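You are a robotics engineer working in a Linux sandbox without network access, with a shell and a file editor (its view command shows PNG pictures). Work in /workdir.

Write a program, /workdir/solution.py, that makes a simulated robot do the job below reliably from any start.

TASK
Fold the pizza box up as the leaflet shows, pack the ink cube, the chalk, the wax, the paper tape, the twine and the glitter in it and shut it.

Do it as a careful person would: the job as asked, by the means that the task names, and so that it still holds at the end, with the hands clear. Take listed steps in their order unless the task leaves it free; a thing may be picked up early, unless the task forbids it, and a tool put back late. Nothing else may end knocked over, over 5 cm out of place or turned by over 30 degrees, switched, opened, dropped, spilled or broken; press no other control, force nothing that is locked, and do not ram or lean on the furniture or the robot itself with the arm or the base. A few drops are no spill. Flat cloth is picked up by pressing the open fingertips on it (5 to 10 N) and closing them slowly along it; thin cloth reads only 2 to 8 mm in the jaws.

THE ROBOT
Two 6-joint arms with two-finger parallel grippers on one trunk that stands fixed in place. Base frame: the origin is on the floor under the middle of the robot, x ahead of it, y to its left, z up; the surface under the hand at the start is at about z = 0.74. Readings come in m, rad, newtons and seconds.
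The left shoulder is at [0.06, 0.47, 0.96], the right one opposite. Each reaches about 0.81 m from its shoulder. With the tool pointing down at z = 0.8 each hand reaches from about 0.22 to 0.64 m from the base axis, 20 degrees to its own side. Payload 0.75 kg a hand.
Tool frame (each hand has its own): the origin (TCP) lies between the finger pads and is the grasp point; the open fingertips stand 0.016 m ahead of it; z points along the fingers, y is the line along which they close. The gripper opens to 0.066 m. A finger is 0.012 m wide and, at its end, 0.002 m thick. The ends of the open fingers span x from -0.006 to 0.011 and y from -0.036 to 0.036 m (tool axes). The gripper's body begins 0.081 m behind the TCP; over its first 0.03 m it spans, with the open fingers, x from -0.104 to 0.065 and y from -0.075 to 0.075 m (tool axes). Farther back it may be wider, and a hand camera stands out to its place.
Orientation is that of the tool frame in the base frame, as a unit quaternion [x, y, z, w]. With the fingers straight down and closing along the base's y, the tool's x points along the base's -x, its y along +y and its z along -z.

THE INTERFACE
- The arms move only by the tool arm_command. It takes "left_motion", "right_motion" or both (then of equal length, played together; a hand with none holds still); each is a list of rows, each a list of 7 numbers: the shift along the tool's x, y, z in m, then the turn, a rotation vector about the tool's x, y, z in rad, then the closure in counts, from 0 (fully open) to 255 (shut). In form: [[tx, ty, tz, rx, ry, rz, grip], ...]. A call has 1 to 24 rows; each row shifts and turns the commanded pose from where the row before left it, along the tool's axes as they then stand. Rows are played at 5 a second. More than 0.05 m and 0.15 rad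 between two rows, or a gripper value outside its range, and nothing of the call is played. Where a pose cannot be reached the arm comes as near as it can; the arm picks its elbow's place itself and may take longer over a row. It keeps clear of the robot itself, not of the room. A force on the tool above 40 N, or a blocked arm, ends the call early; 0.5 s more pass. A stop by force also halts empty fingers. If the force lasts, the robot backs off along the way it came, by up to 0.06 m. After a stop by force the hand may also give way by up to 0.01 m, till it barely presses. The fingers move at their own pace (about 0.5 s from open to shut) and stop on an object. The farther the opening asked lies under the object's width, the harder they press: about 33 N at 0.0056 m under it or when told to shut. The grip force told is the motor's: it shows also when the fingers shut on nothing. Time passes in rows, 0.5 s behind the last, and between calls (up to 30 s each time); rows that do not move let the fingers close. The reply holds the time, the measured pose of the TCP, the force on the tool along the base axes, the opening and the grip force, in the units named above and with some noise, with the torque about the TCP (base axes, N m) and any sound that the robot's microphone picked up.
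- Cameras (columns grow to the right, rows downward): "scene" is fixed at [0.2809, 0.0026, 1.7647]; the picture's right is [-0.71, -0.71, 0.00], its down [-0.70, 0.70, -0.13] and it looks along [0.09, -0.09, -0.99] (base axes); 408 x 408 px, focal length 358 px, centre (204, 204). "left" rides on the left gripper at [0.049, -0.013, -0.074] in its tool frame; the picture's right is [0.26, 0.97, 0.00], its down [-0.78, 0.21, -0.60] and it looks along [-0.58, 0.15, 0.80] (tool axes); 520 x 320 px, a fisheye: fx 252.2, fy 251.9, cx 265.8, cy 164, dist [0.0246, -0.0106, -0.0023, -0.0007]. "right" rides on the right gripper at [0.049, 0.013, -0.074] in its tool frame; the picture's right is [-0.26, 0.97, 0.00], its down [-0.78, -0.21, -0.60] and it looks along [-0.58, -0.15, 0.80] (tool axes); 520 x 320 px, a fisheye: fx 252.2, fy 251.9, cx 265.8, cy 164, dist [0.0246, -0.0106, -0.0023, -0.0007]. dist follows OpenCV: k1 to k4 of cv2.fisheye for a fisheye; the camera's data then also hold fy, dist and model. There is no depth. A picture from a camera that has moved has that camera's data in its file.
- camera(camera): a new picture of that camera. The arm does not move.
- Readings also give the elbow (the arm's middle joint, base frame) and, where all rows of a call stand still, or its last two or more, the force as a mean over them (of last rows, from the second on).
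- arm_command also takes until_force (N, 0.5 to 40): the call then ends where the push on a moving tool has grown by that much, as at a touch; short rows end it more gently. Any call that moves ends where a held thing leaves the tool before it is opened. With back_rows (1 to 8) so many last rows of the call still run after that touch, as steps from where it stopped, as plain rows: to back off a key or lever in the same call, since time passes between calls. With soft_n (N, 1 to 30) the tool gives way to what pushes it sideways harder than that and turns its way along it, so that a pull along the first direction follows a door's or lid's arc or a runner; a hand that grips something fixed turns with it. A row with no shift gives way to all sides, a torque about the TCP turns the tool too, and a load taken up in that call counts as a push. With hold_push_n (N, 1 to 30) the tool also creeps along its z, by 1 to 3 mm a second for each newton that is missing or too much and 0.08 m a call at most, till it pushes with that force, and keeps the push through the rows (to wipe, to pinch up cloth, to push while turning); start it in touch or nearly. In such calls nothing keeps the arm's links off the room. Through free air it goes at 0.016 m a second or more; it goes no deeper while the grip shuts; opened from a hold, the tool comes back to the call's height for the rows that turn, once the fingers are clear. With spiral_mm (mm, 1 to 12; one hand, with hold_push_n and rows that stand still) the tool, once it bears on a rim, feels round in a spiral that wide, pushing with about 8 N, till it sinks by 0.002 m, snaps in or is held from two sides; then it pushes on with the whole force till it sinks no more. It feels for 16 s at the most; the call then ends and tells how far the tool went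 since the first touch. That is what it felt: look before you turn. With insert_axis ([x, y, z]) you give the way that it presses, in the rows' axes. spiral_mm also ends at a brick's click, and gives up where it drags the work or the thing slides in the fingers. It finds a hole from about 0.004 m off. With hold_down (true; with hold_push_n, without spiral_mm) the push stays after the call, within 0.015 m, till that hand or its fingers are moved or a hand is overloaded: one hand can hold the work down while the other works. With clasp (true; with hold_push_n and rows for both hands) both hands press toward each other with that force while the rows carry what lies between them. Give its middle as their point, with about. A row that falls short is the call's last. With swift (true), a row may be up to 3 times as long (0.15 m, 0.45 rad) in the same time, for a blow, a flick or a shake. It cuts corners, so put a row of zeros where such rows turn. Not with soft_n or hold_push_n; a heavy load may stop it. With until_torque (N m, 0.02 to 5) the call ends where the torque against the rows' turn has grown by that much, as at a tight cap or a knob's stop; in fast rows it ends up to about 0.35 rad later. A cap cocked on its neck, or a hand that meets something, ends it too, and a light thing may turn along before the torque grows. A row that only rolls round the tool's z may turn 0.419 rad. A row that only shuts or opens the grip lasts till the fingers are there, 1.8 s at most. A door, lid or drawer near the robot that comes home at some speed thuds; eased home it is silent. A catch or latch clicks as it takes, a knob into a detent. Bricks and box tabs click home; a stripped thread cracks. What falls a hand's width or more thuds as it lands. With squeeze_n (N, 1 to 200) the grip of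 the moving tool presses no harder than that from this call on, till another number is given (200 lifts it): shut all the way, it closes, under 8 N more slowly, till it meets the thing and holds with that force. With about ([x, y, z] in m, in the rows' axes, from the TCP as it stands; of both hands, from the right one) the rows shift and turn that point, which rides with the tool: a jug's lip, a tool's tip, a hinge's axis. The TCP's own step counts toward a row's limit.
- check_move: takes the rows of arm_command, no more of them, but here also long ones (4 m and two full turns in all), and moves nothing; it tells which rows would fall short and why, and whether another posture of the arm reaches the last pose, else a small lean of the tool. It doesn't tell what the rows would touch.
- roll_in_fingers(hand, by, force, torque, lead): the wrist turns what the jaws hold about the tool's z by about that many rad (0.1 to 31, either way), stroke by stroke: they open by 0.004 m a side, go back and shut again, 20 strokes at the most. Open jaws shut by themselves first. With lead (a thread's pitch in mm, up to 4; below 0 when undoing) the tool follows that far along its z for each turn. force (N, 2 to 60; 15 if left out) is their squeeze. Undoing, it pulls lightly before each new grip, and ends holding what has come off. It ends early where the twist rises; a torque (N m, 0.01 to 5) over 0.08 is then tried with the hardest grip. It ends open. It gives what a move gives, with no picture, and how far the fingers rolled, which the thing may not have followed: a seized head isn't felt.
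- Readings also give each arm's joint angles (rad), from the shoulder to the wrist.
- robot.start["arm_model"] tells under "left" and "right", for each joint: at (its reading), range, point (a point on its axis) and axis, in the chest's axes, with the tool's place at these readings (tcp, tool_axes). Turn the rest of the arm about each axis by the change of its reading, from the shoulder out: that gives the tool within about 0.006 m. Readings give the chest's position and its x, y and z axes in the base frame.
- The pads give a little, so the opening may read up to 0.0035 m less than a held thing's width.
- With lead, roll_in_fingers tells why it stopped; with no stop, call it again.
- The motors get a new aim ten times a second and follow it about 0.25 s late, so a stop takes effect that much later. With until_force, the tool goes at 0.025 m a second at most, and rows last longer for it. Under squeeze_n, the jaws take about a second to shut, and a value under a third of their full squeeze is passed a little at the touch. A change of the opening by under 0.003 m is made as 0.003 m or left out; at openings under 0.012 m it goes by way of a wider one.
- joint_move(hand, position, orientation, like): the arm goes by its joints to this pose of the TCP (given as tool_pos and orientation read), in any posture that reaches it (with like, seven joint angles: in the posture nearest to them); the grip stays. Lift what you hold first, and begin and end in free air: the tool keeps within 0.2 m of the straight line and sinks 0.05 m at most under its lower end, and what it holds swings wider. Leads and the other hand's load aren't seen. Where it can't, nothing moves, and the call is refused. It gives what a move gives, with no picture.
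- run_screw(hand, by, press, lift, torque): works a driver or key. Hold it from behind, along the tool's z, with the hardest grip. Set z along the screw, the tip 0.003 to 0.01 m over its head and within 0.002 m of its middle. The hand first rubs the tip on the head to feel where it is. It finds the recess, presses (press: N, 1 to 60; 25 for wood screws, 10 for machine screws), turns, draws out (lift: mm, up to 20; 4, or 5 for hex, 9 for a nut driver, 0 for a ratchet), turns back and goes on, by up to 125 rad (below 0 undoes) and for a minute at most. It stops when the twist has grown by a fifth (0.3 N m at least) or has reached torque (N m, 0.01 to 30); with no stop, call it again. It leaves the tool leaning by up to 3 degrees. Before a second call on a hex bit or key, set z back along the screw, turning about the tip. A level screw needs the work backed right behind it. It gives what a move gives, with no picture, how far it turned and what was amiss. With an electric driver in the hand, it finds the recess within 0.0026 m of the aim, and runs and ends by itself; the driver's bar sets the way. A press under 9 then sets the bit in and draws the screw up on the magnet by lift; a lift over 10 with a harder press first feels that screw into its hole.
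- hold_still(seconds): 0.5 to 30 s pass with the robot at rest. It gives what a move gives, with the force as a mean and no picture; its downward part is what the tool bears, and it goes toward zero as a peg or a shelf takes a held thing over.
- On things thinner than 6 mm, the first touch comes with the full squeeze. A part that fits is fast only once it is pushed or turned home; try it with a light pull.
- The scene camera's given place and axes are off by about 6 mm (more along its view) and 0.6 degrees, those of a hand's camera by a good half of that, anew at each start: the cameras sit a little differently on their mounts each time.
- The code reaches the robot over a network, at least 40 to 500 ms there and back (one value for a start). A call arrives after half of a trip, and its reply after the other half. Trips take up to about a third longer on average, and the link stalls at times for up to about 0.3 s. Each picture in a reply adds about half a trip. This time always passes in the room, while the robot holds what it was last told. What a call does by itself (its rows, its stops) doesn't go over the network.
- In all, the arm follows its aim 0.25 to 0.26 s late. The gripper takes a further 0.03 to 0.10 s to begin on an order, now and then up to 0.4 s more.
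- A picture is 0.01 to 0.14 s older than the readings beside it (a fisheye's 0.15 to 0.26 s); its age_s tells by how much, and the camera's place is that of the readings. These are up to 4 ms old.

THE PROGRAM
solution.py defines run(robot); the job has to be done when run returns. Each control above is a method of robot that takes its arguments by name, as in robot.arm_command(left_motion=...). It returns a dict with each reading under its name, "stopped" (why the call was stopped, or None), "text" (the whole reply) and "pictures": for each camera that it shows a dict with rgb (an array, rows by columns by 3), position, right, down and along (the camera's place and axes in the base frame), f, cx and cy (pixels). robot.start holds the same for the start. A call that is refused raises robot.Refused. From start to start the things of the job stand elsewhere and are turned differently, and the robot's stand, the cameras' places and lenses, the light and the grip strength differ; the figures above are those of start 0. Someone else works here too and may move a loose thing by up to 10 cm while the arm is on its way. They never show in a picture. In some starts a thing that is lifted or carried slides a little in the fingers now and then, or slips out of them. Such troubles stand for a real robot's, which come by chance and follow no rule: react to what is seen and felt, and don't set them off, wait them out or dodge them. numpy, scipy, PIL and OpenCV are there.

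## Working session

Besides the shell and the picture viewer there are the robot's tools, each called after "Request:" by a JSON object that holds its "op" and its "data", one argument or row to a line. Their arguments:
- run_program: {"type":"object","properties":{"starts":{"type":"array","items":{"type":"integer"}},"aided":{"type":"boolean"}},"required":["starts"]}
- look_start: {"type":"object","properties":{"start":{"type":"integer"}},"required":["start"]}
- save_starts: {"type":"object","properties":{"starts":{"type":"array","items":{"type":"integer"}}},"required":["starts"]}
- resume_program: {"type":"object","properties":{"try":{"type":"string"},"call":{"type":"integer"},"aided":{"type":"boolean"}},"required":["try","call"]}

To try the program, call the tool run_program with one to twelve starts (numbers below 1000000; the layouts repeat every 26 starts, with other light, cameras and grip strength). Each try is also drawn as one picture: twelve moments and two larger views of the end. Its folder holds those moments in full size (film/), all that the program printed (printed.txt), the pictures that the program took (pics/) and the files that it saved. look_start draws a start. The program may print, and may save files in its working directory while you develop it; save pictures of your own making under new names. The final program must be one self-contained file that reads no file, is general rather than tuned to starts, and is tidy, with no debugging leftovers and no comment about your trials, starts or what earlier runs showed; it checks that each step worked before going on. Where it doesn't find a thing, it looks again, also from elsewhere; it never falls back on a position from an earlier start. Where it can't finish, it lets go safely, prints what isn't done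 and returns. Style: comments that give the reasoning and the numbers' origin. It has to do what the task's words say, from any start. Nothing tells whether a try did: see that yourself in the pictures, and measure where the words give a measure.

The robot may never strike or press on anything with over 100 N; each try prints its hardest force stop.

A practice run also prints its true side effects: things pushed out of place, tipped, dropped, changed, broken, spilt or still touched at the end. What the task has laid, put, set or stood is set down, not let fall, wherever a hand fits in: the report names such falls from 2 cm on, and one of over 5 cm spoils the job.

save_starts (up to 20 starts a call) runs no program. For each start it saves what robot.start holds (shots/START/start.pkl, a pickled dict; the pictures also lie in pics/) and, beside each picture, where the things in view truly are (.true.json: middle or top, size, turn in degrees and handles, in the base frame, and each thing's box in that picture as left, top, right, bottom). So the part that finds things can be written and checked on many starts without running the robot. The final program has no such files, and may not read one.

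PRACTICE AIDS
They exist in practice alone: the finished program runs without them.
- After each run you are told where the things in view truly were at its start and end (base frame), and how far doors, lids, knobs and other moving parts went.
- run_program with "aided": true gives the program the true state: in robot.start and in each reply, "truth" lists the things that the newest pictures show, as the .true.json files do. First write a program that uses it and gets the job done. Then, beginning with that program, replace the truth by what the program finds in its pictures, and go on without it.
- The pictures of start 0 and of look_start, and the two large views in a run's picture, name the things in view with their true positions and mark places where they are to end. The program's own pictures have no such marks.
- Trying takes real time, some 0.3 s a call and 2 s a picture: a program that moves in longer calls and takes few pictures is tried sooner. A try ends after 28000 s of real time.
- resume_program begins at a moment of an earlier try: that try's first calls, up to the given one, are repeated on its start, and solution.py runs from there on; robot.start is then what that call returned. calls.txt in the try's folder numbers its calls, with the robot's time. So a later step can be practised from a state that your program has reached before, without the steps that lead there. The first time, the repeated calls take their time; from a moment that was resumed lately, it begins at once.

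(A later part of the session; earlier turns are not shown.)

```bash
cd /workdir && cat src/40_vision.py src/50_hands.py
```

```text
# ---------------------------------------------------------------- pictures

class View:
    """A camera's lens, place and axes (columns: right, down, along)."""

    def __init__(self, picture, position=None, axes=None):
        self.picture = picture
        self.shape = picture["rgb"].shape[:2]
        self.position = np.array(picture["position"]) if position is None else position
        self.axes = np.array([picture[k] for k in ("right", "down", "along")]).T if axes is None else axes

    def project(self, points):
        c, d = self.picture, (points - self.position) @ self.axes
        x, y, z = d[..., 0], d[..., 1], d[..., 2]
        if c.get("model") != "fisheye":
            return np.stack([c["cx"] + c["f"] * x / z, c["cy"] + c["f"] * y / z], -1)
        r = np.hypot(x, y) + 1e-12
        t = np.arctan2(r, z)
        t2, k = np.minimum(t * t, 2.5), c["dist"]
        scale = t * (1 + t2 * (k[0] + t2 * (k[1] + t2 * (k[2] + t2 * k[3])))) / r
        return np.stack([c["cx"] + c["f"] * scale * x, c["cy"] + c["fy"] * scale * y], -1)

    def moved(self, x):
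        """The view shifted by x[:3] and turned about itself by x[3:] (base axes)."""
        return View(self.picture, self.position + x[:3], turn(x[3:]) @ self.axes)


def sample(image, uv):
    uv = uv.astype(np.float32)
    if uv.ndim == 2:
        return sample(image, uv[:, None])[:, 0]
    return cv2.remap(image, uv[..., 0], uv[..., 1], cv2.INTER_LINEAR)


class Colours:
    """What the edge finders need of a picture. Pink card has more red and blue than green; table and wood do not."""

    def __init__(self, rgb):
        f = cv2.GaussianBlur(rgb.astype(np.float32), (0, 0), 0.7)
        red, green, blue = f[..., 0], f[..., 1], f[..., 2]
        self.light = f.mean(-1)
        self.chroma = red + blue - 2 * green
        self.pink = np.log((red + 4) * (blue + 4) / (green + 4) ** 2)


def box_mask(view, box):
    mask = np.zeros(view.shape, np.uint8)
    for name in NAMES:
        for z in (-CARD / 2, 0, CARD / 2):
            uv = view.project(box.on(name, RINGS[name] + [0, 0, z]))
            cv2.fillPoly(mask, [np.round(np.clip(uv, -2000, 2000) * 8).astype(np.int32)], 1, shift=3)
    return mask


def silhouette(view, box):
    """Points of the card's rim that show against the background: blank point, panel, pixel, outward normal."""
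    mask = box_mask(view, box).astype(np.float32)
    half = np.array([0, 0, CARD / 2])
    upper, lower, ahead = (view.project(box.place(RIM_POINTS + d, RIM_PANEL))
                           for d in (half, -half, half + RIM_WAYS * MM))
    way = ahead - upper
    way /= np.linalg.norm(way, axis=1)[:, None] + 1e-12
    found = []
    for sign in (1, -1):
        normal = sign * np.c_[way[:, 1], -way[:, 0]]
        top = ((upper - lower) * normal).sum(1) > 0
        uv = np.where(top[:, None], upper, lower)
        keep = ((sample(mask, uv + 2 * normal) < 0.2) & (sample(mask, uv + 3.5 * normal) < 0.2)
                & (sample(mask, uv - 1.5 * normal) > 0.8)
                & (uv > 4).all(1) & (uv < np.array(view.shape[::-1]) - 5).all(1))
        points = RIM_POINTS + np.outer(np.where(top, 1, -1), half)
        found.append((points[keep], RIM_PANEL[keep], uv[keep], normal[keep]))
    return [np.concatenate(part) for part in zip(*found)]


def best_peak(score, slope, steps):
    """Per row, the step of the best-scored peak of the slope, refined by a parabola; and whether there is one."""
    score = score.copy()
    score[:, 1:-1] *= (slope[:, 1:-1] >= slope[:, :-2]) & (slope[:, 1:-1] >= slope[:, 2:])
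    score[:, [0, -1]] = 0
    rows, j = np.arange(len(score)), np.clip(score.argmax(1), 1, len(steps) - 2)
    a, b, c = slope[rows, j - 1], slope[rows, j], slope[rows, j + 1]
    return steps[j] + 0.5 * np.clip(0.5 * (a - c) / (a - 2 * b + c - 1e-6), -1, 1), score[rows, j] > 0


def card_edges(colours, uv, normal, reach):
    """How far along each normal pink gives way to a background that is not a dark part of the robot."""
    steps = np.arange(-reach - 3, reach + 3.01, 0.5)
    line = uv[:, None] + steps[None, :, None] * normal[:, None]
    chroma, light, pink = (sample(m, line) for m in (colours.chroma, colours.light, colours.pink))
    slope = chroma[:, 4:-8] - chroma[:, 8:-4]
    good = ((pink[:, :-12] > 0.3) & (pink[:, 12:] < 0.25) & (slope > 8)
            & (light[:, 12:] > 0.8 * light[:, :-12]) & (light[:, :-12] > 45))
    return best_peak(good * slope / (1 + (steps[6:-6] / reach) ** 2), slope, steps[6:-6])


def _finger_rim():
    """Points and directions on the outline of the open fingers' last 2 cm as their camera sees it (tool frame)."""
    a, b = np.array([8.7, 33, 16]), np.array([-1.7, 33, 16])
    points, ways = [], []
    for p, q, count in ((a + [2.35, 13.9, -20], a, 8), (a, b, 6), (b, b + [-6.95, 1.83, -20], 8)):
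        for s in np.linspace(0.18, 0.82, count):
            points += [(p + (q - p) * s) * MM * [1, side, 1] for side in (1, -1)]
            ways += [unit(q - p) * [side, 1, side] for side in (1, -1)]
    return np.array(points), np.array(ways)


FINGER_POINTS, FINGER_WAYS = _finger_rim()


def finger_edges(colours, view, reach):
    """Where the dark fingers end in a view that is given in the tool frame: pixel, normal, found."""
    uv = view.project(FINGER_POINTS)
    way = view.project(FINGER_POINTS + FINGER_WAYS * MM) - uv
    normal = np.c_[-way[:, 1], way[:, 0]] / np.linalg.norm(way, axis=1)[:, None]
    steps = np.arange(-reach - 2, reach + 2.01, 0.5)
    light = sample(colours.light, uv[:, None] + steps[None, :, None] * normal[:, None])
    slope = light[:, 6:-2] - light[:, 2:-6]
    shift, found = best_peak(slope * (slope > 15) * (light[:, :-8] < 75), slope, steps[4:-4])
    return uv + shift[:, None] * normal, normal, found


def mount(side):
    """Place and axes of a hand's camera in the tool frame, as the robot's description gives them."""
    along = unit([-0.5765, side * 0.1523, 0.8028])
    down = unit(np.cross(along, [side * 0.2554, 0.9668, 0.0]))
    return np.array([48.5, -side * 12.8, -74.0]) * MM, np.array([np.cross(down, along), down, along]).T


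# ---------------------------------------------------------------- the estimate

class Estimate:
    """One Gaussian belief about all that is not known exactly: each arm's joint offsets, each camera's error, the
    pose of the box and its crease angles. Every picture refines all of it by the box's outline."""

    JOINT = {"left": slice(0, 6), "right": slice(6, 12)}
    CAMERA = {"left": slice(12, 18), "right": slice(18, 24), "scene": slice(24, 30)}
    POSE = slice(30, 36)                 # shift, then tilts about the base's x and y, then yaw
    ANGLES = slice(36, 36 + len(CREASES))

    def __init__(self, arms):
        self.arms = arms
        self.mean = np.zeros(self.ANGLES.stop)
        self.mean[self.POSE][2] = TABLE_Z + CARD / 2
        joints = [0.015, 0.015, 0.015, 0.04, 0.04, 0.04]
        hand_camera = [0.0035] * 3 + [0.005] * 3
        self.cov = np.diag(np.array(2 * joints + 2 * hand_camera + [0.008] * 3 + [0.011] * 3
                                    + [0.03, 0.03, 0.001, 0.002, 0.002, 0.1] + [0.005] * len(CREASES)) ** 2)

    def box(self, mean=None):
        mean = self.mean if mean is None else mean
        pose = mean[self.POSE]
        return Box(pose[:3].copy(), turn([pose[3], pose[4], 0]) @ turn(UP * pose[5]),
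                   dict(zip(CREASES, np.degrees(mean[self.ANGLES]))))

    def index(self, crease):
        return self.ANGLES.start + CREASES.index(crease)

    def forget(self, index, value, spread):
        self.mean[index] = value
        self.cov[index, :] = self.cov[:, index] = 0
        self.cov[index, index] = spread ** 2

    def expect(self, crease, degrees, spread):
        self.forget(self.index(crease), np.radians(degrees), np.radians(spread))

    def spread(self, crease):
        return np.degrees(np.sqrt(self.cov[self.index(crease), self.index(crease)]))

    def loosen(self, shift, yaw):
        """The box may have moved by about so much (m, degrees)."""
        for i, spread in ((0, shift), (1, shift), (5, np.radians(yaw))):
            self.cov[self.POSE.start + i, self.POSE.start + i] += spread ** 2

    def drift(self, arm):
        """The joints' offsets change a little with the posture."""
        part = np.arange(len(self.mean))[self.JOINT[arm.name]]
        self.cov[part, part] += 0.001 ** 2

    def view(self, camera, picture, mean=None, q=None):
        """The camera as it truly lay; for a hand's camera q are the joint readings (found from the picture)."""
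        mean = self.mean if mean is None else mean
        error = mean[self.CAMERA[camera]]
        if camera == "scene":
            return View(picture).moved(error)
        arm = self.arms[camera]
        q = self.joints_at(camera, picture) if q is None else q
        position, axes = mount(arm.side)
        p, R, _, _ = arm.chain.links(q + mean[self.JOINT[camera]], position + error[:3])
        return View(picture, p, R @ turn(error[3:]) @ axes)

    def joints_at(self, camera, picture):
        arm, given = self.arms[camera], View(picture)
        position, axes = mount(arm.side)
        tool = Rotation.from_matrix(given.axes @ axes.T).as_matrix()
        return arm.chain.solve(given.position + tool @ (TIP - position), tool)[0]

    def see_fingers(self, camera, picture):
        """Refine a hand camera's place on its mount by where it shows the wide open fingers."""
        colours, part = Colours(picture["rgb"]), self.CAMERA[camera]
        position, axes = mount(self.arms[camera].side)
        mean = self.mean.copy()

        def view(error):
            return View(picture, position + error[:3], turn(error[3:]) @ axes)

        for reach in (24, 14, 8, 5, 3):
            target, normal, found = finger_edges(colours, view(mean[part]), reach)

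            def residual(error):
                return ((view(error).project(FINGER_POINTS) - target) * normal).sum(1)[found]

            for _ in range(3):
                r = residual(mean[part])
                J = np.zeros((len(r), len(mean)))
                J[:, part] = np.transpose([residual(mean[part] + 1e-5 * e) - r for e in np.eye(6)]) / 1e-5
                mean, cov = gauss_newton(self.mean, self.cov, mean, r, J, max(0.6, reach / 5))
        if (np.abs(r) < 1).sum() < 26:
            return False
        self.mean, self.cov = mean, cov
        return True

    def see_box(self, camera, picture, reaches=(12, 8, 5, 3, 3)):
        """Fit the belief to the box's outline in a picture. Gives the share of the expected outline that was found."""
        colours, size = Colours(picture["rgb"]), len(self.mean)
        q = None if camera == "scene" else self.joints_at(camera, picture)
        # Six more unknowns hold for this picture alone: play in the joints moves the camera a little.
        play = np.array([0.0005] * 3 + [0.002] * 3) * (0.2 if camera == "scene" else 1.0)
        prior, prior_cov = np.r_[self.mean, np.zeros(6)], np.diag(np.r_[np.zeros(size), play ** 2])
        prior_cov[:size, :size] = self.cov
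        mean = prior.copy()
        own = [*range(size)[self.CAMERA[camera]], *range(size, size + 6)]
        if q is not None:
            own += range(size)[self.JOINT[camera]]

        def view(m):
            return self.view(camera, picture, m, q).moved(m[size:])

        def nudged(i):
            m = mean.copy()
            m[i] += 1e-5
            return m

        for reach in reaches:
            points, panels, uv, normal = silhouette(view(mean), self.box(mean))
            if len(points) < 10:
                return 0.0
            shift, found = card_edges(colours, uv, normal, reach)
            if found.sum() < 10:
                return 0.0
            target = (uv + shift[:, None] * normal)[found]
            points, panels, normal = points[found], panels[found], normal[found]
            for repeat in range(3):
                seen_from, places = view(mean), self.box(mean).place(points, panels)
                r = ((seen_from.project(places) - target) * normal).sum(1)
                if repeat == 0:
                    J = np.zeros((len(r), len(mean)))
                    for i in own:
                        J[:, i] = ((view(nudged(i)).project(places) - target) * normal).sum(1) - r
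                    for i in range(self.POSE.start, size):
                        there = self.box(nudged(i)).place(points, panels)
                        J[:, i] = ((seen_from.project(there) - target) * normal).sum(1) - r
                    J /= 1e-5
                mean, cov = gauss_newton(prior, prior_cov, mean, r, J, max(0.6, reach / 5))
        self.last = (view(mean), self.box(mean), target, r)
        self.mean, self.cov = mean[:size], cov[:size, :size]
        for name, arm in self.arms.items():
            arm.offset = self.mean[self.JOINT[name]].copy()
        return (np.abs(r) < 1.2).sum() / len(found)


def gauss_newton(prior, prior_cov, mean, residual, J, noise):
    """One step toward the best fit. Far residuals count little; neighbours on an edge count as a third each."""
    weight = 1 / (1 + (residual / noise) ** 2) / noise ** 2 / 3
    information = np.linalg.inv(prior_cov)
    cov = np.linalg.inv(information + J.T @ (J * weight[:, None]))
    return mean - cov @ (J.T @ (weight * residual) + information @ (mean - prior)), (cov + cov.T) / 2


# ---------------------------------------------------------------- moving

def line(start, end, step=0.03):
    """Aims on the straight way from one aim to another, the last included."""
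    rotation = turn_of(end.R @ start.R.T)
    count = int(max(np.linalg.norm(end.p - start.p) / step, np.linalg.norm(rotation) / 0.12)) + 1
    return [Aim(start.p + (end.p - start.p) * s, turn(rotation * s) @ start.R,
                start.width + (end.width - start.width) * s, end.push) for s in np.arange(1, count + 1) / count]


def swing(arm, start, end):
    """Aims on the way that turns each joint evenly from one aim to another."""
    (a, b), _ = arm.chain.solve(np.array([start.p, end.p]), np.array([start.R, end.R]))
    count = int(np.abs(b - a).max() / 0.11) + 1
    places, axes, _, _ = arm.chain.links(np.linspace(a, b, count + 1)[1:])
    return [Aim(p, R, end.width) for p, R in zip(places, axes)]


def raised(aim, height):
    return Aim(aim.p + UP * height, aim.R, aim.width)


class Hands:
    """Both arms and the robot that moves them."""

    def __init__(self, robot):
        self.robot = robot
        self.arms = {name: Arm(name, robot.start) for name in ("left", "right")}
        self.left, self.right = self.arms["left"], self.arms["right"]
        self.heard = ""

    def other(self, arm):
        return self.right if arm is self.left else self.left

    def take(self, reply):
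        for arm in self.arms.values():
            arm.read(reply)
        return reply

    def jump(self, arm, aim):
        """Go to an aim in free air by the robot's own planner. This also sets the command to a known pose."""
        arm.restart(arm.solve([aim])[0][0] - arm.offset)
        at, axes, _, _ = arm.chain.links(arm.command, np.zeros(3))
        self.take(self.robot.joint_move(hand=arm.name, position=at.tolist(),
                                        orientation=Rotation.from_matrix(axes).as_quat().tolist(),
                                        like=np.insert(arm.command, 2, 0.0).tolist()))
        arm.in_step = True

    def follow(self, paths, rest=0, **options):
        """Play a list of aims for one or both arms together, one a row, then `rest` rows that stand still."""
        commands = {arm: arm.commands(aims) for arm, aims in paths.items()}
        rows = {arm: [] for arm in paths}
        for i in range(max(map(len, commands.values())) + rest):
            due = {arm: c[min(i, len(c) - 1)] for arm, c in commands.items()}
            sizes = [np.linalg.norm(arm.step(q), axis=1) / [0.045, 0.135] for arm, (q, _) in due.items()]
            for left in range(int(np.max(sizes)) + 1, 0, -1):
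                for arm, (q, width) in due.items():
                    rows[arm].append(arm.row(arm.command + (q - arm.command) / left, width))
        for i in range(0, max(map(len, rows.values())), 24):
            motions = {arm.name + "_motion": r[i:i + 24] for arm, r in rows.items()}
            reply = self.take(self.robot.arm_command(**motions, **options))
            if reply["stopped"] or "out of reach" in reply["text"]:
                # The robot has dropped its command and starts anew from about where the hands are.
                for arm in paths:
                    arm.restart(arm.q)
                why = reply["stopped"] or "out of reach"
                raise (Slipped if "left the tool" in why else Failed)(f"the move was stopped: {why}")
        return reply

    def move(self, arm, *aims, step=0.03, **options):
        """Go straight from aim to aim."""
        return self.follow({arm: sum((line(a, b, step) for a, b in zip((arm.goal, *aims), aims)), [])}, **options)

    def picture(self, camera):
        return self.robot.camera(camera=camera)["pictures"][camera]
```

```bash
cd /workdir && cat src/60_strokes.py src/70_job.py
```

```text
# ---------------------------------------------------------------- strokes

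TIP_HALF = 5.2 * MM                  # half the width of a fingertip's edge


def astride(crease, lean, sideways, flip):
    """Tool axes with one finger beyond the other as seen from the crease. The tips lean toward the crease by `lean`
    and along it by `sideways` degrees; `flip` (1 or -1) picks the side on which the camera rides."""
    y = flip * crease.out
    upright = np.array([np.cross(y, -crease.up), y, -crease.up]).T
    return about(crease.axis, -lean) @ about(crease.out, sideways) @ upright


def one_finger(crease, R, width, tip, outer=1, push=None):
    """The aim that puts the lowest part of the outer (1) or inner (-1) fingertip's pad at a point."""
    finger = R[:, 1] * np.sign(R[:, 1] @ crease.out) * outer * width / 2
    corner = -R[:, 0] * TIP_HALF * np.clip(R[:, 0] @ crease.up / 0.1, -1, 1)
    return Aim(tip - finger - corner, R, width, push)


class FlapStroke:
    """Raises a flap that lies on the table and bends it over, with the pad of one open finger. No fingertip gets under
    card that lies flat: the pad first lifts the cut edge by friction till the crease keeps a little of the bend."""

    LEAN = 6            # degrees; with 25 the edge slips off the pad
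    LIFT = 22           # degrees; some 8 of them stay

    def __init__(self, name, length, radius, station, sideways, flip):
        """The flap's length from its crease, the radius at which the finger ends up pushing, and its place along
        the crease (all mm)."""
        self.name, self.length, self.radius = name, length, radius - abs(sideways) / 15
        self.station, self.sideways, self.flip = station, sideways, flip
        self.touches = carried_by(name)

    def hand(self, crease, degrees, tip, push):
        """The idle finger stays over the card; as the flap rises it can come in and make room for the other hand."""
        width = np.interp(degrees, [40, 80], [OPEN, 0.024])
        return one_finger(crease, astride(crease, self.LEAN, self.sideways, self.flip), width, tip, push=push)

    def on_edge(self, box, degrees, force=0.0, off=0.0):
        """The fingertip against the cut edge, or `off` metres clear of it, pushing toward the crease."""
        crease = Crease(box, self.name)
        way = crease.way(degrees)
        return self.hand(crease, degrees, crease.face(self.station, self.length, degrees) + off * way, -force * way)

    def behind(self, box, degrees, force=0.0, off=0.0):
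        """The finger behind the flap. Its edge slides up the pad as it rises; past upright the tip pushes its face."""
        crease = Crease(box, self.name)
        edge = crease.face(self.station, self.length, degrees)
        depth = min(np.interp(degrees, [35, 75], [8, self.length - self.radius]) * MM, edge[2] - TABLE_Z)
        inward = crease.way(max(degrees, 90) + 90)
        tip = edge - depth * crease.way(max(degrees, 90 - self.LEAN)) - off * inward
        return self.hand(crease, degrees, tip, force * inward)

    def tip(self, box, now):
        """Where the fingertip truly is: the flap's angle by that, and the distance from the crease in mm."""
        crease = Crease(box, self.name)
        tip = now.p - one_finger(crease, now.R, now.width, np.zeros(3)).p
        return crease.angle(tip), np.linalg.norm(np.cross(tip - crease.origin, crease.axis)) / MM

    def lifted(self, box, now):
        """While lifting: the flap's angle by the fingertip's height, and how far (m) that has run on toward the crease."""
        crease = Crease(box, self.name)
        tip = now.p - one_finger(crease, now.R, now.width, np.zeros(3)).p - crease.origin
        angle = np.arcsin(np.clip((tip @ crease.up + 0.0005) / (self.length * MM), -1, 1))
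        return np.degrees(angle), self.length * MM * np.cos(angle) - tip @ crease.out

    def hold_spots(self):
        """Where to hold the box, with a price. Off the line of the push the box turns, far from the crease it tips."""
        parent, point, axis, _ = PANELS[self.name]
        along, inward = np.abs(axis), np.array([axis[1], -axis[0]])
        return [(abs(aside) / 80 + (deep - 70) / 200, parent, point + (self.station + aside) * along + deep * inward)
                for aside in (0, -15, 15, -30, 30) for deep in (70, 85, 100, 115)]

    def outline(self, box, end):
        """A few aims that span the room the stroke needs."""
        start = self.behind(box, box.angles[self.name], off=0.004)
        return [raised(start, 0.04), start] + [self.behind(box, a) for a in np.linspace(45, end, 4)]


class EarStroke:
    """Pinches an ear and turns it about its crease. A mere push would tip the limp side over instead, till the ear's
    corner digs into the floor."""

    RADIUS, HEIGHT = 35, 23              # mm of the fingertips from the ear's crease and from the side's

    def __init__(self, name, upright, flip):
        """The side is kept at `upright` degrees meanwhile: the more it leans out, the farther the hand reaches."""
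        self.name, self.upright, self.flip = name, upright, flip
        self.side, self.sign = PANELS[name][0], 1 if name[-1] == "+" else -1
        self.touches = [name, self.side]

    def aim(self, box, degrees, width=0.0):
        crease = Crease(box.bent({self.side: self.upright}), self.name)
        y, z = self.flip * crease.way(degrees + 90), -self.sign * crease.along
        tip = crease.origin + (self.RADIUS * crease.way(degrees) - (HALF_Y + self.HEIGHT) * z) * MM
        return Aim(tip, np.array([np.cross(y, z), y, z]).T, width)

    def hold_spots(self):
        return [(abs(x) / 300 + y / 500, "floor", (x, -self.sign * y)) for x in (0, -25, 25) for y in (0, 20, 40)]

    def outline(self, box, end):
        start = self.aim(box, box.angles[self.name], OPEN)
        return [raised(start, 0.04), start._replace(width=0.04)] + [self.aim(box, a) for a in np.linspace(30, end, 5)]


class FrontStroke(FlapStroke):
    """Raises the front wall by the inner wall's edge. Of the three creases in a row the one that is bent furthest
    first gives for good. That has to be the wall top's, so the finger keeps low and pushes the edge inward."""

    LIFT = 25
    # The front wall's angle, the bend above it, how far the tip is below the edge (mm), and the push (N).
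    BREAK = np.array([(2, 2, 4, 7), (8, 14, 4, 8), (12, 28, 4, 9), (12, 55, 7, 6)])
    # Then the finger takes a deeper hold and follows the wall's own arc. With a bend over 90 only the top would give.
    RAISE = np.array([(2, 35, 20, 3), (16, 58, 20, 4), (45, 60, 20, 4), (85, 60, 20, 4)])

    def __init__(self, station, sideways, flip):
        super().__init__("front", 83, 60, station, sideways, flip)

    def against(self, box, wall, bend, depth, force=0.0, off=0.0):
        crease = Crease(box, "front")
        edge = Crease(box.bent({"front": wall}), "top").face(self.station, 44, bend)
        depth = min((depth + abs(self.sideways) / 15) * MM, edge[2] - TABLE_Z)
        inward = crease.way(max(wall + bend, 90) + 90)
        tip = edge - depth * crease.way(max(wall + bend, 90 - self.LEAN)) - off * inward
        width = np.interp(wall + bend, [40, 100], [OPEN, 0.036])
        return one_finger(crease, astride(crease, self.LEAN, self.sideways, self.flip), width, tip, push=force * inward)

    def outline(self, box, end):
        start = self.against(box, *self.BREAK[0], off=0.005)
        return [raised(start, 0.04), start] + [self.against(box, *node) for node in self.RAISE[1:]]


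class RollStroke:
    """Rolls the wall top and the inner wall over. One fingertip bends them while the other comes down outside the
    front wall, so that in the end the doubled wall stands between the pads."""

    name, touches = "front", carried_by("front") + ["front ear+", "front ear-"]

    def __init__(self, station, sideways, flip):
        self.station, self.sideways, self.flip = station, sideways, flip

    # Angles of front wall, wall top and inner wall; the fingertip's distance from the inner wall's crease and the
    # outer pad's gap to the wall (mm); the push (N) across the inner wall and down along it.
    PATH = np.array([(86, 52, 10, 25, 12, 3, 0),     # upright first, or the inner wall would drag the ears in
                     (88, 55, 30, 26, 10, 4, 0),
                     (89, 48, 65, 26, 7, 5, 0),      # the inner wall breaks over the ears and sweeps them back
                     (89, 52, 88, 26, 5, 2, 0)])
    SHUT = (90, 60, 120, 26, 0)

    def aim(self, box, wall, top, bend, radius, gap, across=0.0, along=0.0, off=0.0):
        crease, inner = Crease(box, "front"), Crease(box.bent({"front": wall, "top": top}), "inner")
        outward, total = inner.way(bend - 90), wall + top + bend
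        # Leaning, the outer finger reaches lower than the inner one.
        R = astride(crease, np.interp(total, [100, 150, 200, 245], [5, 25, 25, 0]), self.sideways, self.flip)
        tip = inner.face(self.station, radius, bend) + (off + np.interp(total, [150, 200], [0.002, 0])) * outward
        # The outer pad meets the wall at its upper corner or with its tip.
        corner, jaws, normal = crease.face(self.station, WALL, wall) - tip, self.flip * R[:, 1], crease.way(wall - 90)
        width = max(corner @ jaws, corner @ normal / (jaws @ normal)) + gap * MM
        width = np.clip(width * np.interp(total, [115, 145], [0, 1]), 0, OPEN)
        return one_finger(crease, R, width, tip, outer=-1, push=along * inner.way(bend) - across * outward)

    def start(self, box):
        return *(box.angles[name] for name in carried_by("front")), 25, 12, 0, 0

    def hold_spots(self):
        return [(abs(y - self.station) / 300 + x / 300, "floor", (x, y)) for x in (0, 20, 40) for y in range(-60, 61, 20)]

    def outline(self, box, end):
        start = self.aim(box, *self.start(box), off=0.016)
        return [raised(start, 0.04), start] + [self.aim(box, *node) for node in (*self.PATH[[0, 2]], self.SHUT)]


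# ---------------------------------------------------------------- the job

SAFE = 0.012                         # room that a hand wants to things that it is not to touch


class Workshop:
    """What the robot knows of the table, and the moves that all steps share."""

    HOLD = 15.0                      # N

    def __init__(self, robot):
        self.hands = Hands(robot)
        self.estimate = Estimate(self.hands.arms)
        self.clutter = []                # obstacles beside the box
        self.far = 0.645                 # the leaflet's foot
        self.holding = {}                # arm: the panel that it presses down

    @property
    def box(self):
        return self.estimate.box()

    def obstacles(self, box=None, without=()):
        names = [name for name in NAMES if name not in without]
        return self.clutter + [((box or self.box).standing(names), 0.008)]

    def home(self, arm):
        return Aim(np.array([0.3, arm.side * 0.47, 0.95]), attitude(0, 0, 0), OPEN)

    def travel(self, arm, end):
        """Bring a hand through free air to an aim, clear of the box and of the other arm."""
        other = self.hands.other(arm)
        obstacles = self.obstacles() + [(arm_points(other, [other.goal]), 0.02)]
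        start = arm.goal

        def route(height, by_home):
            stops = [raised(a, max(0, TABLE_Z + height - a.p[2])) for a in (start, end)]
            stops[1:1] = [self.home(arm)] * by_home
            middle = sum((swing(arm, a, b._replace(width=end.width)) for a, b in zip(stops, stops[1:])), [])
            return line(start, stops[0]) + middle + line(stops[-1], end)

        options = [(height + 0.3 * by_home, (height, by_home)) for height in (0, 0.08, 0.14, 0.22) for by_home in (0, 1)]
        (total, choice), = cheapest(options, lambda o: crowding(arm, route(*o)[::2], obstacles, self.far))
        if total > 3:
            raise Failed(f"no free way for the {arm.name} hand")
        self.hands.follow({arm: route(*choice)}, rest=1)
        if not arm.in_step:
            self.hands.jump(arm, end)
        self.estimate.drift(arm)

    def look(self, arm):
        """Refine the belief by a picture from a hand that stands still."""
        picture = self.hands.picture(arm.name)
        if arm.opening > OPEN - 0.001:
            self.estimate.see_fingers(arm.name, picture)
        return self.estimate.see_box(arm.name, picture)

    # -- holding the box down

    def hold_options(self, arm, spots):
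        """Shut fingertips on a panel, leaning away from the other hand."""
        box, options = self.box, []
        for price, panel, spot in spots:
            if cv2.pointPolygonTest(np.float32(PANELS[panel][3]), tuple(map(float, spot)), True) < 12:
                continue
            away = bearing(box.at(*spot, 3) - arm.chain.shoulder)
            for lean, swerve, roll in product((22, 32, 42), (-40, -20, 0, 20, 40), (0, 90, -90)):
                R = attitude(away + swerve, lean, away + swerve + roll)
                options.append((price + lean / 400 + abs(swerve) / 1000 + abs(roll) / 2000, (panel, tuple(spot), R)))
        return options

    def hold_aims(self, hold):
        _, spot, R = hold
        sunk = (finger_points(0.0) @ R.T)[:, 2].min()
        aim = Aim(self.box.at(*spot, 3) - UP * sunk, R, 0.0)
        return [Aim(aim.p - R[:, 2] * 0.06, R, 0.0), aim]

    def hold(self, arm, hold):
        if self.holding.get(arm) is hold:
            return
        self.let_go(arm)
        self.travel(arm, self.hold_aims(hold)[0])
        self.look(arm)
        aim = self.hold_aims(hold)[1]
        near = line(arm.goal, raised(aim, 0.006))
        self.holding[arm] = hold
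        self.hands.follow({arm: near + line(near[-1], aim, 0.003)
                           + [aim._replace(push=-UP * self.HOLD * s) for s in (0.3, 0.6, 1)]})
        arm.way[:] = 0                   # from here on the joints' friction helps to hold the box, whichever way

    def push(self, arm, aims, **options):
        """Play aims that push on the box, while the hand that holds it down pushes back along the table."""
        other, paths = self.hands.other(arm), {arm: aims}
        if other in self.holding:
            pushes = [np.zeros(3) if aim.push is None else aim.push for aim in aims]
            paths[other] = [Aim(None, None, 0.0, -UP * self.HOLD - 0.8 * push * [1, 1, 0]) for push in pushes]
        return self.hands.follow(paths, **options)

    def let_go(self, arm):
        if self.holding.pop(arm, None):
            aim = arm.goal
            self.hands.follow({arm: [raised(aim, 0.003), raised(aim, 0.008)]
                               + line(raised(aim, 0.008), Aim(aim.p - aim.R[:, 2] * 0.06, aim.R, aim.width))})

    def park(self, arm):
        self.let_go(arm)
        self.travel(arm, self.home(arm))

    def plan(self, arm, strokes, end):
        """The stroke for one hand and the hold for the other that leave the most room."""
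        box, other, name = self.box, self.hands.other(arm), strokes[0][1].name
        still = self.obstacles(without=strokes[0][1].touches)
        swept = np.vstack([box.bent({name: a}).standing(carried_by(name)) for a in np.linspace(box.angles[name], end, 5)])
        plans = []
        for total, stroke in cheapest(strokes, lambda s: crowding(arm, s.outline(box, end), still, self.far), 6):
            if plans and total >= min(plan[0] for plan in plans):
                break
            holds = self.hold_options(other, stroke.hold_spots())
            if other in self.holding:             # staying where it is saves the other hand a trip
                panel, spot, _ = self.holding[other]
                holds += [(price + np.linalg.norm(np.subtract(place, spot)) / 80, self.holding[other])
                          for price, parent, place in stroke.hold_spots() if parent == panel]
            busy = self.obstacles() + [(swept, 0.008), (arm_points(arm, stroke.outline(box, end)), 0.025)]
            (more, hold), = cheapest(holds, lambda h: crowding(other, self.hold_aims(h), busy, self.far))
            plans.append((total + more, stroke, hold))
        best = min(plans, key=lambda plan: plan[0])
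        if best[0] > 3:
            raise Failed(f"no room to fold the {name} {best[0]:.1f}")
        return best
```

```bash
cd /workdir && cat src/80_fold.py ex/f10.py ex/f6.py ex/c0.py
```

```text
class Folder(Workshop):

    def arm_of(self, name):
        return self.hands.left if name[-1] == "+" else self.hands.right

    def catch_edge(self, arm, stroke, grip):
        """Press a fingertip against the cut edge of a flap that lies flat."""
        box = self.box
        beside = stroke.on_edge(box, 0, off=0.004)
        down = line(arm.goal, raised(beside, 0.008), 0.02) + line(raised(beside, 0.008), beside, 0.003)
        # The fingertip bears on the table with 3 N till it has the edge, so that it cannot ride over the card.
        across = [beside] * 2 + [stroke.on_edge(box, 0, off=0.002)] + [stroke.on_edge(box, 0, f) for f in (0, 2, 4, 6)]
        across += [stroke.on_edge(box, 2, f) for f in np.linspace(8, grip, 3)]
        self.push(arm, down + [aim._replace(push=aim.push - 3 * UP) for aim in across])
        note("edge", *stroke.tip(box, arm.now), arm.force, self.hands.other(arm).force, self)

    def lift_edge(self, arm, stroke, grip):
        """Lift a flat flap by its cut edge. Tells how far it got."""
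        self.catch_edge(arm, stroke, grip)
        box, angle, asked = self.box, 0.0, 2.0
        while asked < angle + 35 and angle < stroke.LIFT:
            # The push follows the flap's true angle, which lags behind the one asked for.
            push = stroke.on_edge(box, angle, grip).push
            self.push(arm, [stroke.on_edge(box, asked + more)._replace(push=push) for more in (2, 4)])
            asked += 4
            rise, slid = stroke.lifted(box, arm.now)

            if slid > 0.016:
                self.push(arm, [Aim(arm.now.p + UP * 0.005, arm.goal.R, OPEN)])
                break
            angle = rise
        else:
            back = zip(np.linspace(angle, 10, 4), np.linspace(grip, 0.3 * grip, 4))
            self.push(arm, [stroke.on_edge(box, a, f) for a, f in back] + [stroke.on_edge(box, 10, off=0.004)])
        self.hands.move(arm, raised(stroke.on_edge(box, 0, off=0.004), 0.04), rest=1)
        return angle

    def bend_flap(self, arm, stroke, end):
        """Push a flap that stands off the table over to an angle. Gives the angle that the finger reached."""
        hands, box, name = self.hands, self.box, stroke.name
        start = box.angles[name] if stroke.length < 50 else 2.0
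        first = stroke.behind(box, start, off=0.005)
        angles = np.r_[np.arange(start, 45, 3), np.arange(max(45, start), end - 15, 5)]
        forces = np.interp(angles, [20, 60, 90], [10, 7, 5]) * 39 / stroke.length ** 0.5 / 39 ** 0.5
        ramp = [stroke.behind(box, start, f) for f in np.linspace(0, forces[0], 4)[:-1]]
        self.push(arm, line(arm.goal, first, 0.006) + ramp + [stroke.behind(box, a, f) for a, f in zip(angles, forces)])
        asked = angles[-1]
        for _ in range(4):
            got, radius = stroke.tip(box, arm.now)
            note("flap", name, "asked", asked, "got", got, radius, self)
            if got > end - 3:
                break
            more = np.linspace(asked, asked + min(20, end - got), 4)[1:]
            self.push(arm, [stroke.behind(box, a, 5) for a in more])
            asked = more[-1]
        return got

    def ease_off(self, arm, stroke, got):
        hands, box = self.hands, self.box
        hands.take(hands.robot.hold_still(seconds=2))
        back = [stroke.behind(box, a, f) for a, f in zip(np.linspace(got, 0.55 * got - 5, 8), np.linspace(3, 0, 8))]
        clear = stroke.behind(box, 0.55 * got - 5, off=0.004)
        self.push(arm, back + [clear] + line(clear, raised(clear, (stroke.length - stroke.radius + 30) * MM)))
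        self.estimate.expect(stroke.name, 0.57 * got, 6)
        self.estimate.loosen(0.003, 1)

    def fold_flap(self, arm, strokes, end):
        stroke = self.get_ready(arm, strokes, end)
        if self.box.angles[stroke.name] < 8:
            angle = self.lift_edge(arm, stroke, 14 * (39 / stroke.length) ** 0.5)
            if angle < 17:
                raise Failed("slipped")
            self.estimate.expect(stroke.name, 0.6 * (angle - 11), 2)
            self.estimate.loosen(0.003, 2)
            self.look(arm)
            note("set", self.box.angles[stroke.name], self)
        return stroke, self.bend_flap(arm, stroke, end)

    def fold_side(self, name, end=143):
        arm = self.arm_of(name)
        strokes = [(abs(sideways) / 150 + abs(station) / 300, FlapStroke(name, WALL, 31, station, sideways, flip))
                   for station, sideways, flip in product((0, -25, 25, -50, 50), (0, -15, 15, -30, 30), (1, -1))]
        self.ease_off(arm, *self.fold_flap(arm, strokes, end))

    def get_ready(self, arm, strokes, end):
        other = self.hands.other(arm)
        total, stroke, hold = self.plan(arm, strokes, end)
        print("plan", stroke.name, round(total, 2), vars(stroke), hold[1])
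        if self.holding.get(other) is not hold:
            self.park(arm)
        self.hold(other, hold)
        self.travel(arm, stroke.outline(self.box, end)[0])
        self.look(arm)
        return stroke

    def fold_ear(self, name, end=152):
        arm, hands = self.arm_of(name), self.hands
        strokes = [((86 - upright) / 40, EarStroke(name, upright, flip)) for upright, flip in product((86, 78, 70), (1, -1))]
        stroke = self.get_ready(arm, strokes, end)
        box = self.box
        start = box.angles[name]
        hands.follow({arm: line(arm.goal, stroke.aim(box, start, 0.04), 0.015) + [stroke.aim(box, start)]}, rest=4, squeeze_n=10)
        for part in np.array_split(np.linspace(start, end, 24), 4):
            hands.follow({arm: [stroke.aim(box, a) for a in part]})

        hands.take(hands.robot.hold_still(seconds=2))
        last = EarStroke(name, 88, stroke.flip).aim(box, 90)
        back = [stroke.aim(box, a) for a in np.linspace(end, 95, 9)]
        hands.follow({arm: back + line(back[-1], last, 0.003) + [last, last._replace(width=0.03)]}, rest=2)
        hands.move(arm, raised(arm.goal, 0.04), squeeze_n=200)
        self.estimate.expect(name, 0.55 * end, 8)

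    def fold_front(self, arm):
        hands = self.hands
        strokes = [(abs(sideways) / 150 + abs(station) / 300, FrontStroke(station, sideways, flip))
                   for station, sideways, flip in product((0, -15, 15), (0, -15, 15, -30, 30), (1, -1))]
        stroke = self.get_ready(arm, strokes, 88)
        self.lift_edge(arm, stroke, 10)
        self.estimate.loosen(0.003, 2)
        self.look(arm)
        note("set", self)
        box = self.box
        for path, rest in ((stroke.BREAK, (2, 28, 7)), (stroke.RAISE, (42, 32, 20))):
            first = stroke.against(box, *path[0, :3], off=0.006)
            ramp = [stroke.against(box, *path[0, :3], path[0, 3] * share) for share in (0, 0.3, 0.6)]
            self.push(arm, line(arm.goal, first, 0.006) + ramp)
            for a, b in zip(path, path[1:]):
                self.push(arm, [stroke.against(box, *node) for node in np.linspace(a, b, 8)[1:]])
                note("front", b, "off by", (arm.now.p - arm.goal.p) * 1000, self)
            hands.take(hands.robot.hold_still(seconds=2))
            clear = stroke.against(box, *rest, off=0.006)
            self.push(arm, [stroke.against(box, *node) for node in np.linspace(path[-1], (*rest, 0), 10)] + [clear])
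            note("eased", self)
        hands.move(arm, raised(clear, 0.05))

    def roll_front(self, arm):
        hands = self.hands
        strokes = [(abs(sideways) / 150 + abs(station) / 300, RollStroke(station, sideways, flip))
                   for station, sideways, flip in product((45 * arm.side,), (15 * arm.side,), (1, -1))]
        stroke = self.get_ready(arm, strokes, 90)
        box = self.box
        start = stroke.start(box)
        hands.move(arm, stroke.aim(box, *start, off=0.016), step=0.015)
        path = np.vstack([start, stroke.PATH])
        for a, b in zip(path, path[1:]):
            for part in np.array_split(np.linspace(a, b, 9)[1:], 2):
                with suppress(Slipped):          # the card is between the pads now and then
                    self.push(arm, [stroke.aim(box, *node) for node in part])
                note("roll", part[-1][:4].astype(int), "off", (arm.now.p - arm.goal.p) * 1000, arm.force, arm.opening * 1000, self)
        shut = stroke.aim(box, *stroke.SHUT)._replace(width=0.0)
        with suppress(Slipped):
            self.push(arm, [aim._replace(width=0.0) for aim in line(arm.goal, shut, 0.002)], rest=4, squeeze_n=9)
        note("shut", (arm.now.p - shut.p) * 1000, arm.opening * 1000, self)
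        return stroke, shut

    def slide(self, arm, side, shift, yaw):
        """Take the box by a side wall and slide it over the table."""
        hands = self.hands
        self.park(hands.other(arm))

        def grip(box, width, station=0, sideways=0, flip=1):
            crease, angle = Crease(box, side), box.angles[side]
            R = astride(crease, 90 - angle, sideways, flip)
            return Aim(crease.origin + (station * crease.along + 24 * crease.way(angle)) * MM, R, width)

        self.travel(arm, raised(grip(self.box, OPEN), 0.05))
        self.look(arm)
        box = self.box
        hands.move(arm, grip(box, 0.03), step=0.015)
        hands.follow({arm: [grip(box, 0.0)]}, rest=4, squeeze_n=15)
        poses = [Box(box.origin + shift * s, about(UP, yaw * s) @ box.axes, box.angles) for s in np.linspace(0, 1, 12)]
        hands.follow({arm: [grip(b, 0.0) for b in poses]})
        hands.follow({arm: [grip(poses[-1], 0.03)]}, rest=2, squeeze_n=200)
        hands.move(arm, raised(grip(poses[-1], OPEN), 0.05))
        self.estimate.mean[self.estimate.POSE] += [*shift, 0, 0, np.radians(yaw)]
        self.estimate.loosen(0.004, 2)
        self.look(arm)
def run(robot):
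    robot = Counting(robot)
    W = load_state("/workdir/runs/047_start0/front.pkl", robot); H = W.hands
    arm, other = H.left, H.right
    stroke, shut = W.roll_front(arm)
    W.let_go(other)
    for k, v in dict(front=91, top=60, inner=120).items(): W.estimate.expect(k, v, 1)
    box = W.box
    opts = []
    for y, lean, swerve in product((-25, -40, -55), (35, 45, 55), (-20, 0, 20)):
        head = box.yaw + 90 + swerve
        for roll in (90, -90):
            R = attitude(head, lean, head + roll)
            sunk = (finger_points(0.0) @ R.T)[:, 2].min()
            opts.append((abs(y) / 500 + lean / 400 + abs(swerve) / 500, Aim(box.at(-65, y, 45.5) - UP * sunk, R, 0.0)))
    busy = W.clutter + [(arm_points(arm, [shut]), 0.02)]
    (total, aim), = cheapest(opts, lambda a: crowding(other, [a, raised(a, 0.02)], busy, W.far))
    print(total, box.local(aim.p), aim.R)
    W.travel(other, raised(aim, 0.02))
    note("loose", arm.opening * 1000, W)
    H.move(other, aim, step=0.004)
    for f in (4, 8, 12, 16, 20, 24):
        with suppress(Slipped): r = H.follow({other: [aim._replace(push=-UP * f)] * 2}, rest=1)
        note("press", f, box.local(other.now.p), other.force, arm.opening * 1000, W)
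    print(r["text"][:100])
    with suppress(Slipped): H.follow({arm: [shut._replace(width=0.0)]}, rest=4, squeeze_n=25)
    note("squeezed", arm.opening * 1000, W)
    H.follow({arm: [shut, shut._replace(width=0.04)]}, rest=2, squeeze_n=200)
    note("open", W)
    H.follow({other: [aim] + line(aim, raised(aim, 0.03), 0.005)})
    H.move(arm, raised(arm.goal, 0.05))
    snap(W, "rolled", "left"); note("rest", W)
    save_state("rolled", robot, W)
def run(robot):
    robot = Counting(robot)
    W = load_state("/workdir/runs/026_start0/cal.pkl", robot); H = W.hands
    for m in "+-":
        W.fold_side("side" + m)
        arm = W.arm_of(m)
        snap(W, "side" + m, arm.name); note("rest", W); adopt(W)
    for m in "-+":
        for e in ("front ear", "back ear"):
            W.fold_ear(e + m)
            snap(W, e[0] + "ear" + m, W.arm_of(m).name); note("rest", W); adopt(W)
    W.slide(H.left, "side+", np.array([0.03, 0, 0]), 0)
    for k, v in robot.known.items():
        if k != "box": W.estimate.expect(k, v, 0.5)
    note("slid", W.box.origin * 1000, W.box.yaw, W)
    save_state("ears", robot, W)
    W.fold_front(H.left)
    snap(W, "front", "left"); note("rest", W.box.origin * 1000, W.box.yaw, W); adopt(W)
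    save_state("front", robot, W)
    W.roll_front(H.left)
    snap(W, "rolled", "left"); note("rest", W); adopt(W)
    save_state("rolled", robot, W)


def calibrate(robot):
    W = Folder(robot); H, E = W.hands, W.estimate
    T = all_things(robot)
    W.clutter = true_clutter(T)
    tb = truth_of(robot.start)["box"]
    E.mean[E.POSE] = [tb[0], tb[1], 0.7415, 0, 0, np.radians(tb[3])]
    for arm in (H.left, H.right): H.jump(arm, W.home(arm))
    for arm in (H.left, H.right):
        s = arm.side
        for (x, y, z), hd, lean, back in (((20, 80, 130), -s * 60, 25, -s * 60), ((-20, 90, 90), -s * 90, 35, s*0), ((90, 60, 110), -s * 50, 20, -s * 150), ((-60, 30, 70), -s * 60, 15, -s*20)):
            W.travel(arm, Aim(W.box.at(x, s * y, z), attitude(hd, lean, back), OPEN))
            pic = H.picture(arm.name); E.see_fingers(arm.name, pic)
            share = E.see_box(arm.name, pic, (30, 20, 12, 8, 5, 3, 3))
        W.park(arm)
    print(E.see_box("scene", H.picture("scene")), W.box.origin * 1000, W.box.yaw)
    return W
```

```bash
cd /workdir && cat src/dbg.py lay.py t1.py mont.py; ls runs | tail -15; ls runs/057_start0 runs/057_start0/pics | head -40
```

```text
# ---- development helpers
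import pickle
np.set_printoptions(precision=1, suppress=True, linewidth=200)
TN = {"right side": "side-", "left side": "side+", "right back ear": "back ear-", "left back ear": "back ear+",
      "right front ear": "front ear-", "left front ear": "front ear+", "right lid wing": "wing-", "left lid wing": "wing+",
      "back wall": "back", "front wall": "front", "wall top": "top", "inner wall": "inner", "lid": "lid", "lid flap": "flap"}


def truth_of(reply):
    out = {}
    for t in reply.get("truth") or []:
        n = t["name"]
        if n == "pizza box":
            out["box"] = (*t["centre"], wrap(t["yaw"] + 90), t["tilt"])
        elif n.startswith("pizza box ") and "now" in t:
            out[TN.get(n[10:], n[10:])] = t["now"]
    return out


def draw(view, box, tg=None, sc=2):
    im = cv2.resize(view.picture["rgb"][..., ::-1], None, fx=sc, fy=sc, interpolation=cv2.INTER_CUBIC)
    for n in NAMES:
        uv = view.project(box.on(n, RINGS[n]))
        cv2.polylines(im, [np.round(np.clip((uv + 0.5) * sc - 0.5, -4000, 4000) * 8).astype("i4")], True, (255, 128, 0), 1, cv2.LINE_AA, 3)
    if tg is not None:
        for u in tg:
            cv2.circle(im, tuple(np.round((u + 0.5) * sc - 0.5).astype(int)), 1, (0, 200, 0), -1)
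    return im


class Counting:
    def __init__(self, robot):
        self._r, self.n, self.start, self.Refused, self.truth = robot, 0, robot.start, robot.Refused, {}
        self.known = {}

    def __getattr__(self, name):
        def call(**kw):
            r = getattr(self._r, name)(**kw)
            self.n += 1
            self.truth = truth_of(r); self.known.update(self.truth)
            self.all_truth = r.get("truth")
            if r.get("stopped"):
                print("   !! call", self.n, name, "stopped:", r["stopped"])
            for l in r["text"].split("\n"):
                if "click" in l or "sound" in l or "thud" in l: print("   !! call", self.n, l[:150])
            extra = [k for k in r if k not in self.start and k not in ("taken", "truth", "pictures") and "joints allow" not in k and "mean force" not in k and "stop" not in k]
            for k in extra:
                print("   !! call", self.n, k, ":", r[k])
            return r
        return call


def _register():
    import sys, types
    m = types.ModuleType("devsol")
    for k, v in list(globals().items()):
        if isinstance(v, type) and v.__module__ in ("<run_path>", "__main__", "solution", "devsol", __name__):
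            v.__module__ = "devsol"
            setattr(m, k, v)
    sys.modules["devsol"] = m


def save_state(name, robot, obj):
    _register()
    H = obj[0] if isinstance(obj, tuple) else obj.hands
    keep, H.robot = H.robot, None
    pickle.dump((robot.n, obj), open(name + ".pkl", "wb"))
    H.robot = keep
    print("checkpoint", name, "call", robot.n)


def load_state(path, robot):
    _register()
    robot.n, obj = pickle.load(open(path, "rb"))
    H = obj[0] if isinstance(obj, tuple) else obj.hands
    H.robot = robot
    return obj




def true_clutter(T):
    boards, items = [], []
    for trio in (("ink cube", "chalk", "wax"), ("paper tape", "twine", "glitter")):
        c = np.array([T[n]["centre"] for n in trio])
        R = about(UP, bearing(c[2] - c[0]))
        boards.append(block([-0.12, -0.0425, 0], [0.12, 0.0425, 0], 0.005) @ R.T + [*c.mean(0)[:2], 0.748])
        items += [block([-0.018, -0.018, 0], [0.018, 0.018, 0.019], 0.009) @ R.T + [*p[:2], 0.748] for p in c]
    return [(np.vstack(boards), 0.005), (np.vstack(items), 0.012)]


def note(*a):
    W = a[-1]
    t = W.hands.robot.truth
    f = lambda v: (np.round(v, 1) if not isinstance(v, str) else v)
    short = lambda k: k.replace("front ear", "fe").replace("back ear", "be")
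    print(f"[{W.hands.robot.n}]", *map(f, a[:-1]), "| T:", " ".join(f"{short(k)}={round(t[k])}" for k in CREASES if k in t and abs(t[k]) > 1.5),
          np.array(t["box"])[[0, 1, 3, 4]] * [1000, 1000, 1, 1] if "box" in t else "")


def adopt(W, spread=1.5):
    """Take the crease angles from the truth of the newest pictures."""
    for k, v in W.hands.robot.truth.items():
        if k != "box":
            W.estimate.expect(k, v, spread)


def all_things(robot):
    import json, glob
    return {t["name"]: t for t in robot.start["truth"]}


def snap(W, name, cam="scene"):
    pic = W.hands.picture(cam)
    cv2.imwrite(name + ".png", draw(W.estimate.view(cam, pic), W.box))
    return pic


LOG = []


def log_joints(W):
    H = W.hands; old = H.take
    def take(reply):
        old(reply)
        for n, a in H.arms.items():
            if a.in_step: LOG.append((n, a.q.copy(), a.command.copy(), np.r_[reply[n + "_wrist_force"], reply[n + "_torque"]]))
        pickle.dump(LOG, open("log.pkl", "wb"))
        return reply
    return take
import json,glob,pickle,time,numpy as np
exec(''.join(open(f).read() for f in sorted(glob.glob('/workdir/src/[0-9]*.py'))+['/workdir/src/dbg.py']))
def layout(i):
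    T={}
    for f in glob.glob(f'/workdir/shots/{i}/**/*.true.json',recursive=True):
        j=json.load(open(f)); j=j if isinstance(j,list) else j.get('things',j)
        for t in j: T[t['name']]=t
    b=T['pizza box']
    box=Box(np.array([*b['centre'][:2],0.7415]),about(UP,wrap(b['yaw']+90)),{n:0 for n in CREASES})
    return box,T,pickle.load(open(f'/workdir/shots/{i}/start.pkl','rb'))
class Dummy:
    def __init__(s,start): s.start=start
def shop(i,cls=None):
    box,T,s=layout(i)
    W=(cls or Workshop)(Dummy(s)); E=W.estimate
    E.mean[E.POSE]=[*box.origin,0,0,np.radians(box.yaw)]
    W.clutter=true_clutter(T)
    return W
def state(path):
    class R: pass
    return load_state('/workdir/runs/'+path, R())
def why(arm, aims, obstacles, far):
    postures, room = arm.solve(aims)
    own = np.array([hand_points(aim) for aim in aims]); x, z = own[..., 0], own[..., 2]
    return "room %.0f plate %.0f leaflet %.0f table %.0f"%(room*1000, 1000*np.maximum(x - PLATE_X, z - PLATE_Z).min(), 1000*(far + 0.25 * (z - TABLE_Z) - x).min(), 1000*(z[:, -len(BODY_POINTS):].min() - TABLE_Z)), [[round(1000*hand_gap(a,p)) for a in aims] for p,_ in [(PLATE_EDGE,0)]+obstacles]
from lay import *
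import cProfile,pstats
W=state('047_start0/front.pkl'); E=W.estimate
for k,v in {'front':89,'top':89,'inner':90,'side+':89,'side-':89,'front ear+':90,'front ear-':90}.items(): E.expect(k,v,1)
W.holding={}
def wing(m): return [(abs(sw)/150+abs(st-184)/300,FlapStroke('wing'+m,31,24,st,sw,fl)) for st,sw,fl in product((184,164,204),(0,-15,15,-30,30),(1,-1))]
def flap(): return [(abs(sw)/150+abs(st)/300,FlapStroke('flap',31,24,st,sw,fl)) for st,sw,fl in product((0,-25,25,-50,50),(0,-15,15,-30,30),(1,-1))]
def go():
  for x,y,yaw in ((0.29,-0.02,-4),(0.29,0.0,12),(0.29,-0.02,-20)):
    E.mean[E.POSE]=[x,y,0.7415,0,0,np.radians(yaw)]
    for arm,st,end in ((W.hands.left,wing('+'),165),(W.hands.right,wing('-'),165),(W.hands.left,flap(),177),(W.hands.right,flap(),177)):
        t=time.time()
        try:
            p=W.plan(arm,st,end); print(x,y,yaw,arm.name,p[1].name,'%.2f'%p[0],p[1].station,p[1].sideways,p[1].flip,np.array(p[2][1]),'%.1fs'%(time.time()-t))
        except Failed as e: print(x,y,yaw,arm.name,e,'%.1fs'%(time.time()-t))
cProfile.run('go()','/tmp/prof'); pstats.Stats('/tmp/prof').sort_stats('tottime').print_stats(10)
import sys,cv2,numpy as np
# usage: mont.py out scale cols rot files...
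out,sc,cols,rot=sys.argv[1],float(sys.argv[2]),int(sys.argv[3]),int(sys.argv[4])
ims=[]
for f in sys.argv[5:]:
    im=cv2.imread(f)
    if rot and ('left' in f or 'right' in f): im=im[::-1,::-1]
    im=cv2.resize(im,None,fx=sc,fy=sc,interpolation=cv2.INTER_CUBIC if sc>1 else cv2.INTER_AREA)
    cv2.putText(im,f.split('/')[-1][:-4],(3,14),0,0.5,(0,0,255),1)
    ims.append(im)
H=max(i.shape[0] for i in ims);W=max(i.shape[1] for i in ims)
ims=[np.pad(i,((0,H-i.shape[0]),(0,W-i.shape[1]),(0,0))) for i in ims]
while len(ims)%cols: ims.append(ims[0]*0)
cv2.imwrite(out,np.vstack([np.hstack(ims[i:i+cols]) for i in range(0,len(ims),cols)]))
043_start0
044_start0
045_start0
046_start0
047_start0
048_start0
049_start0
050_start0
051_start0
052_start0
053_start0
054_start0
055_start0
056_start0
057_start0
runs/057_start0:
calls.txt
film
film.png
pics
printed.txt
rolled.pkl
rolled.png
solution.py

runs/057_start0/pics:
212_left.json
212_left.png
218_right.json
218_right.png
223_left.json
223_left.png
251_left.json
251_left.png
```

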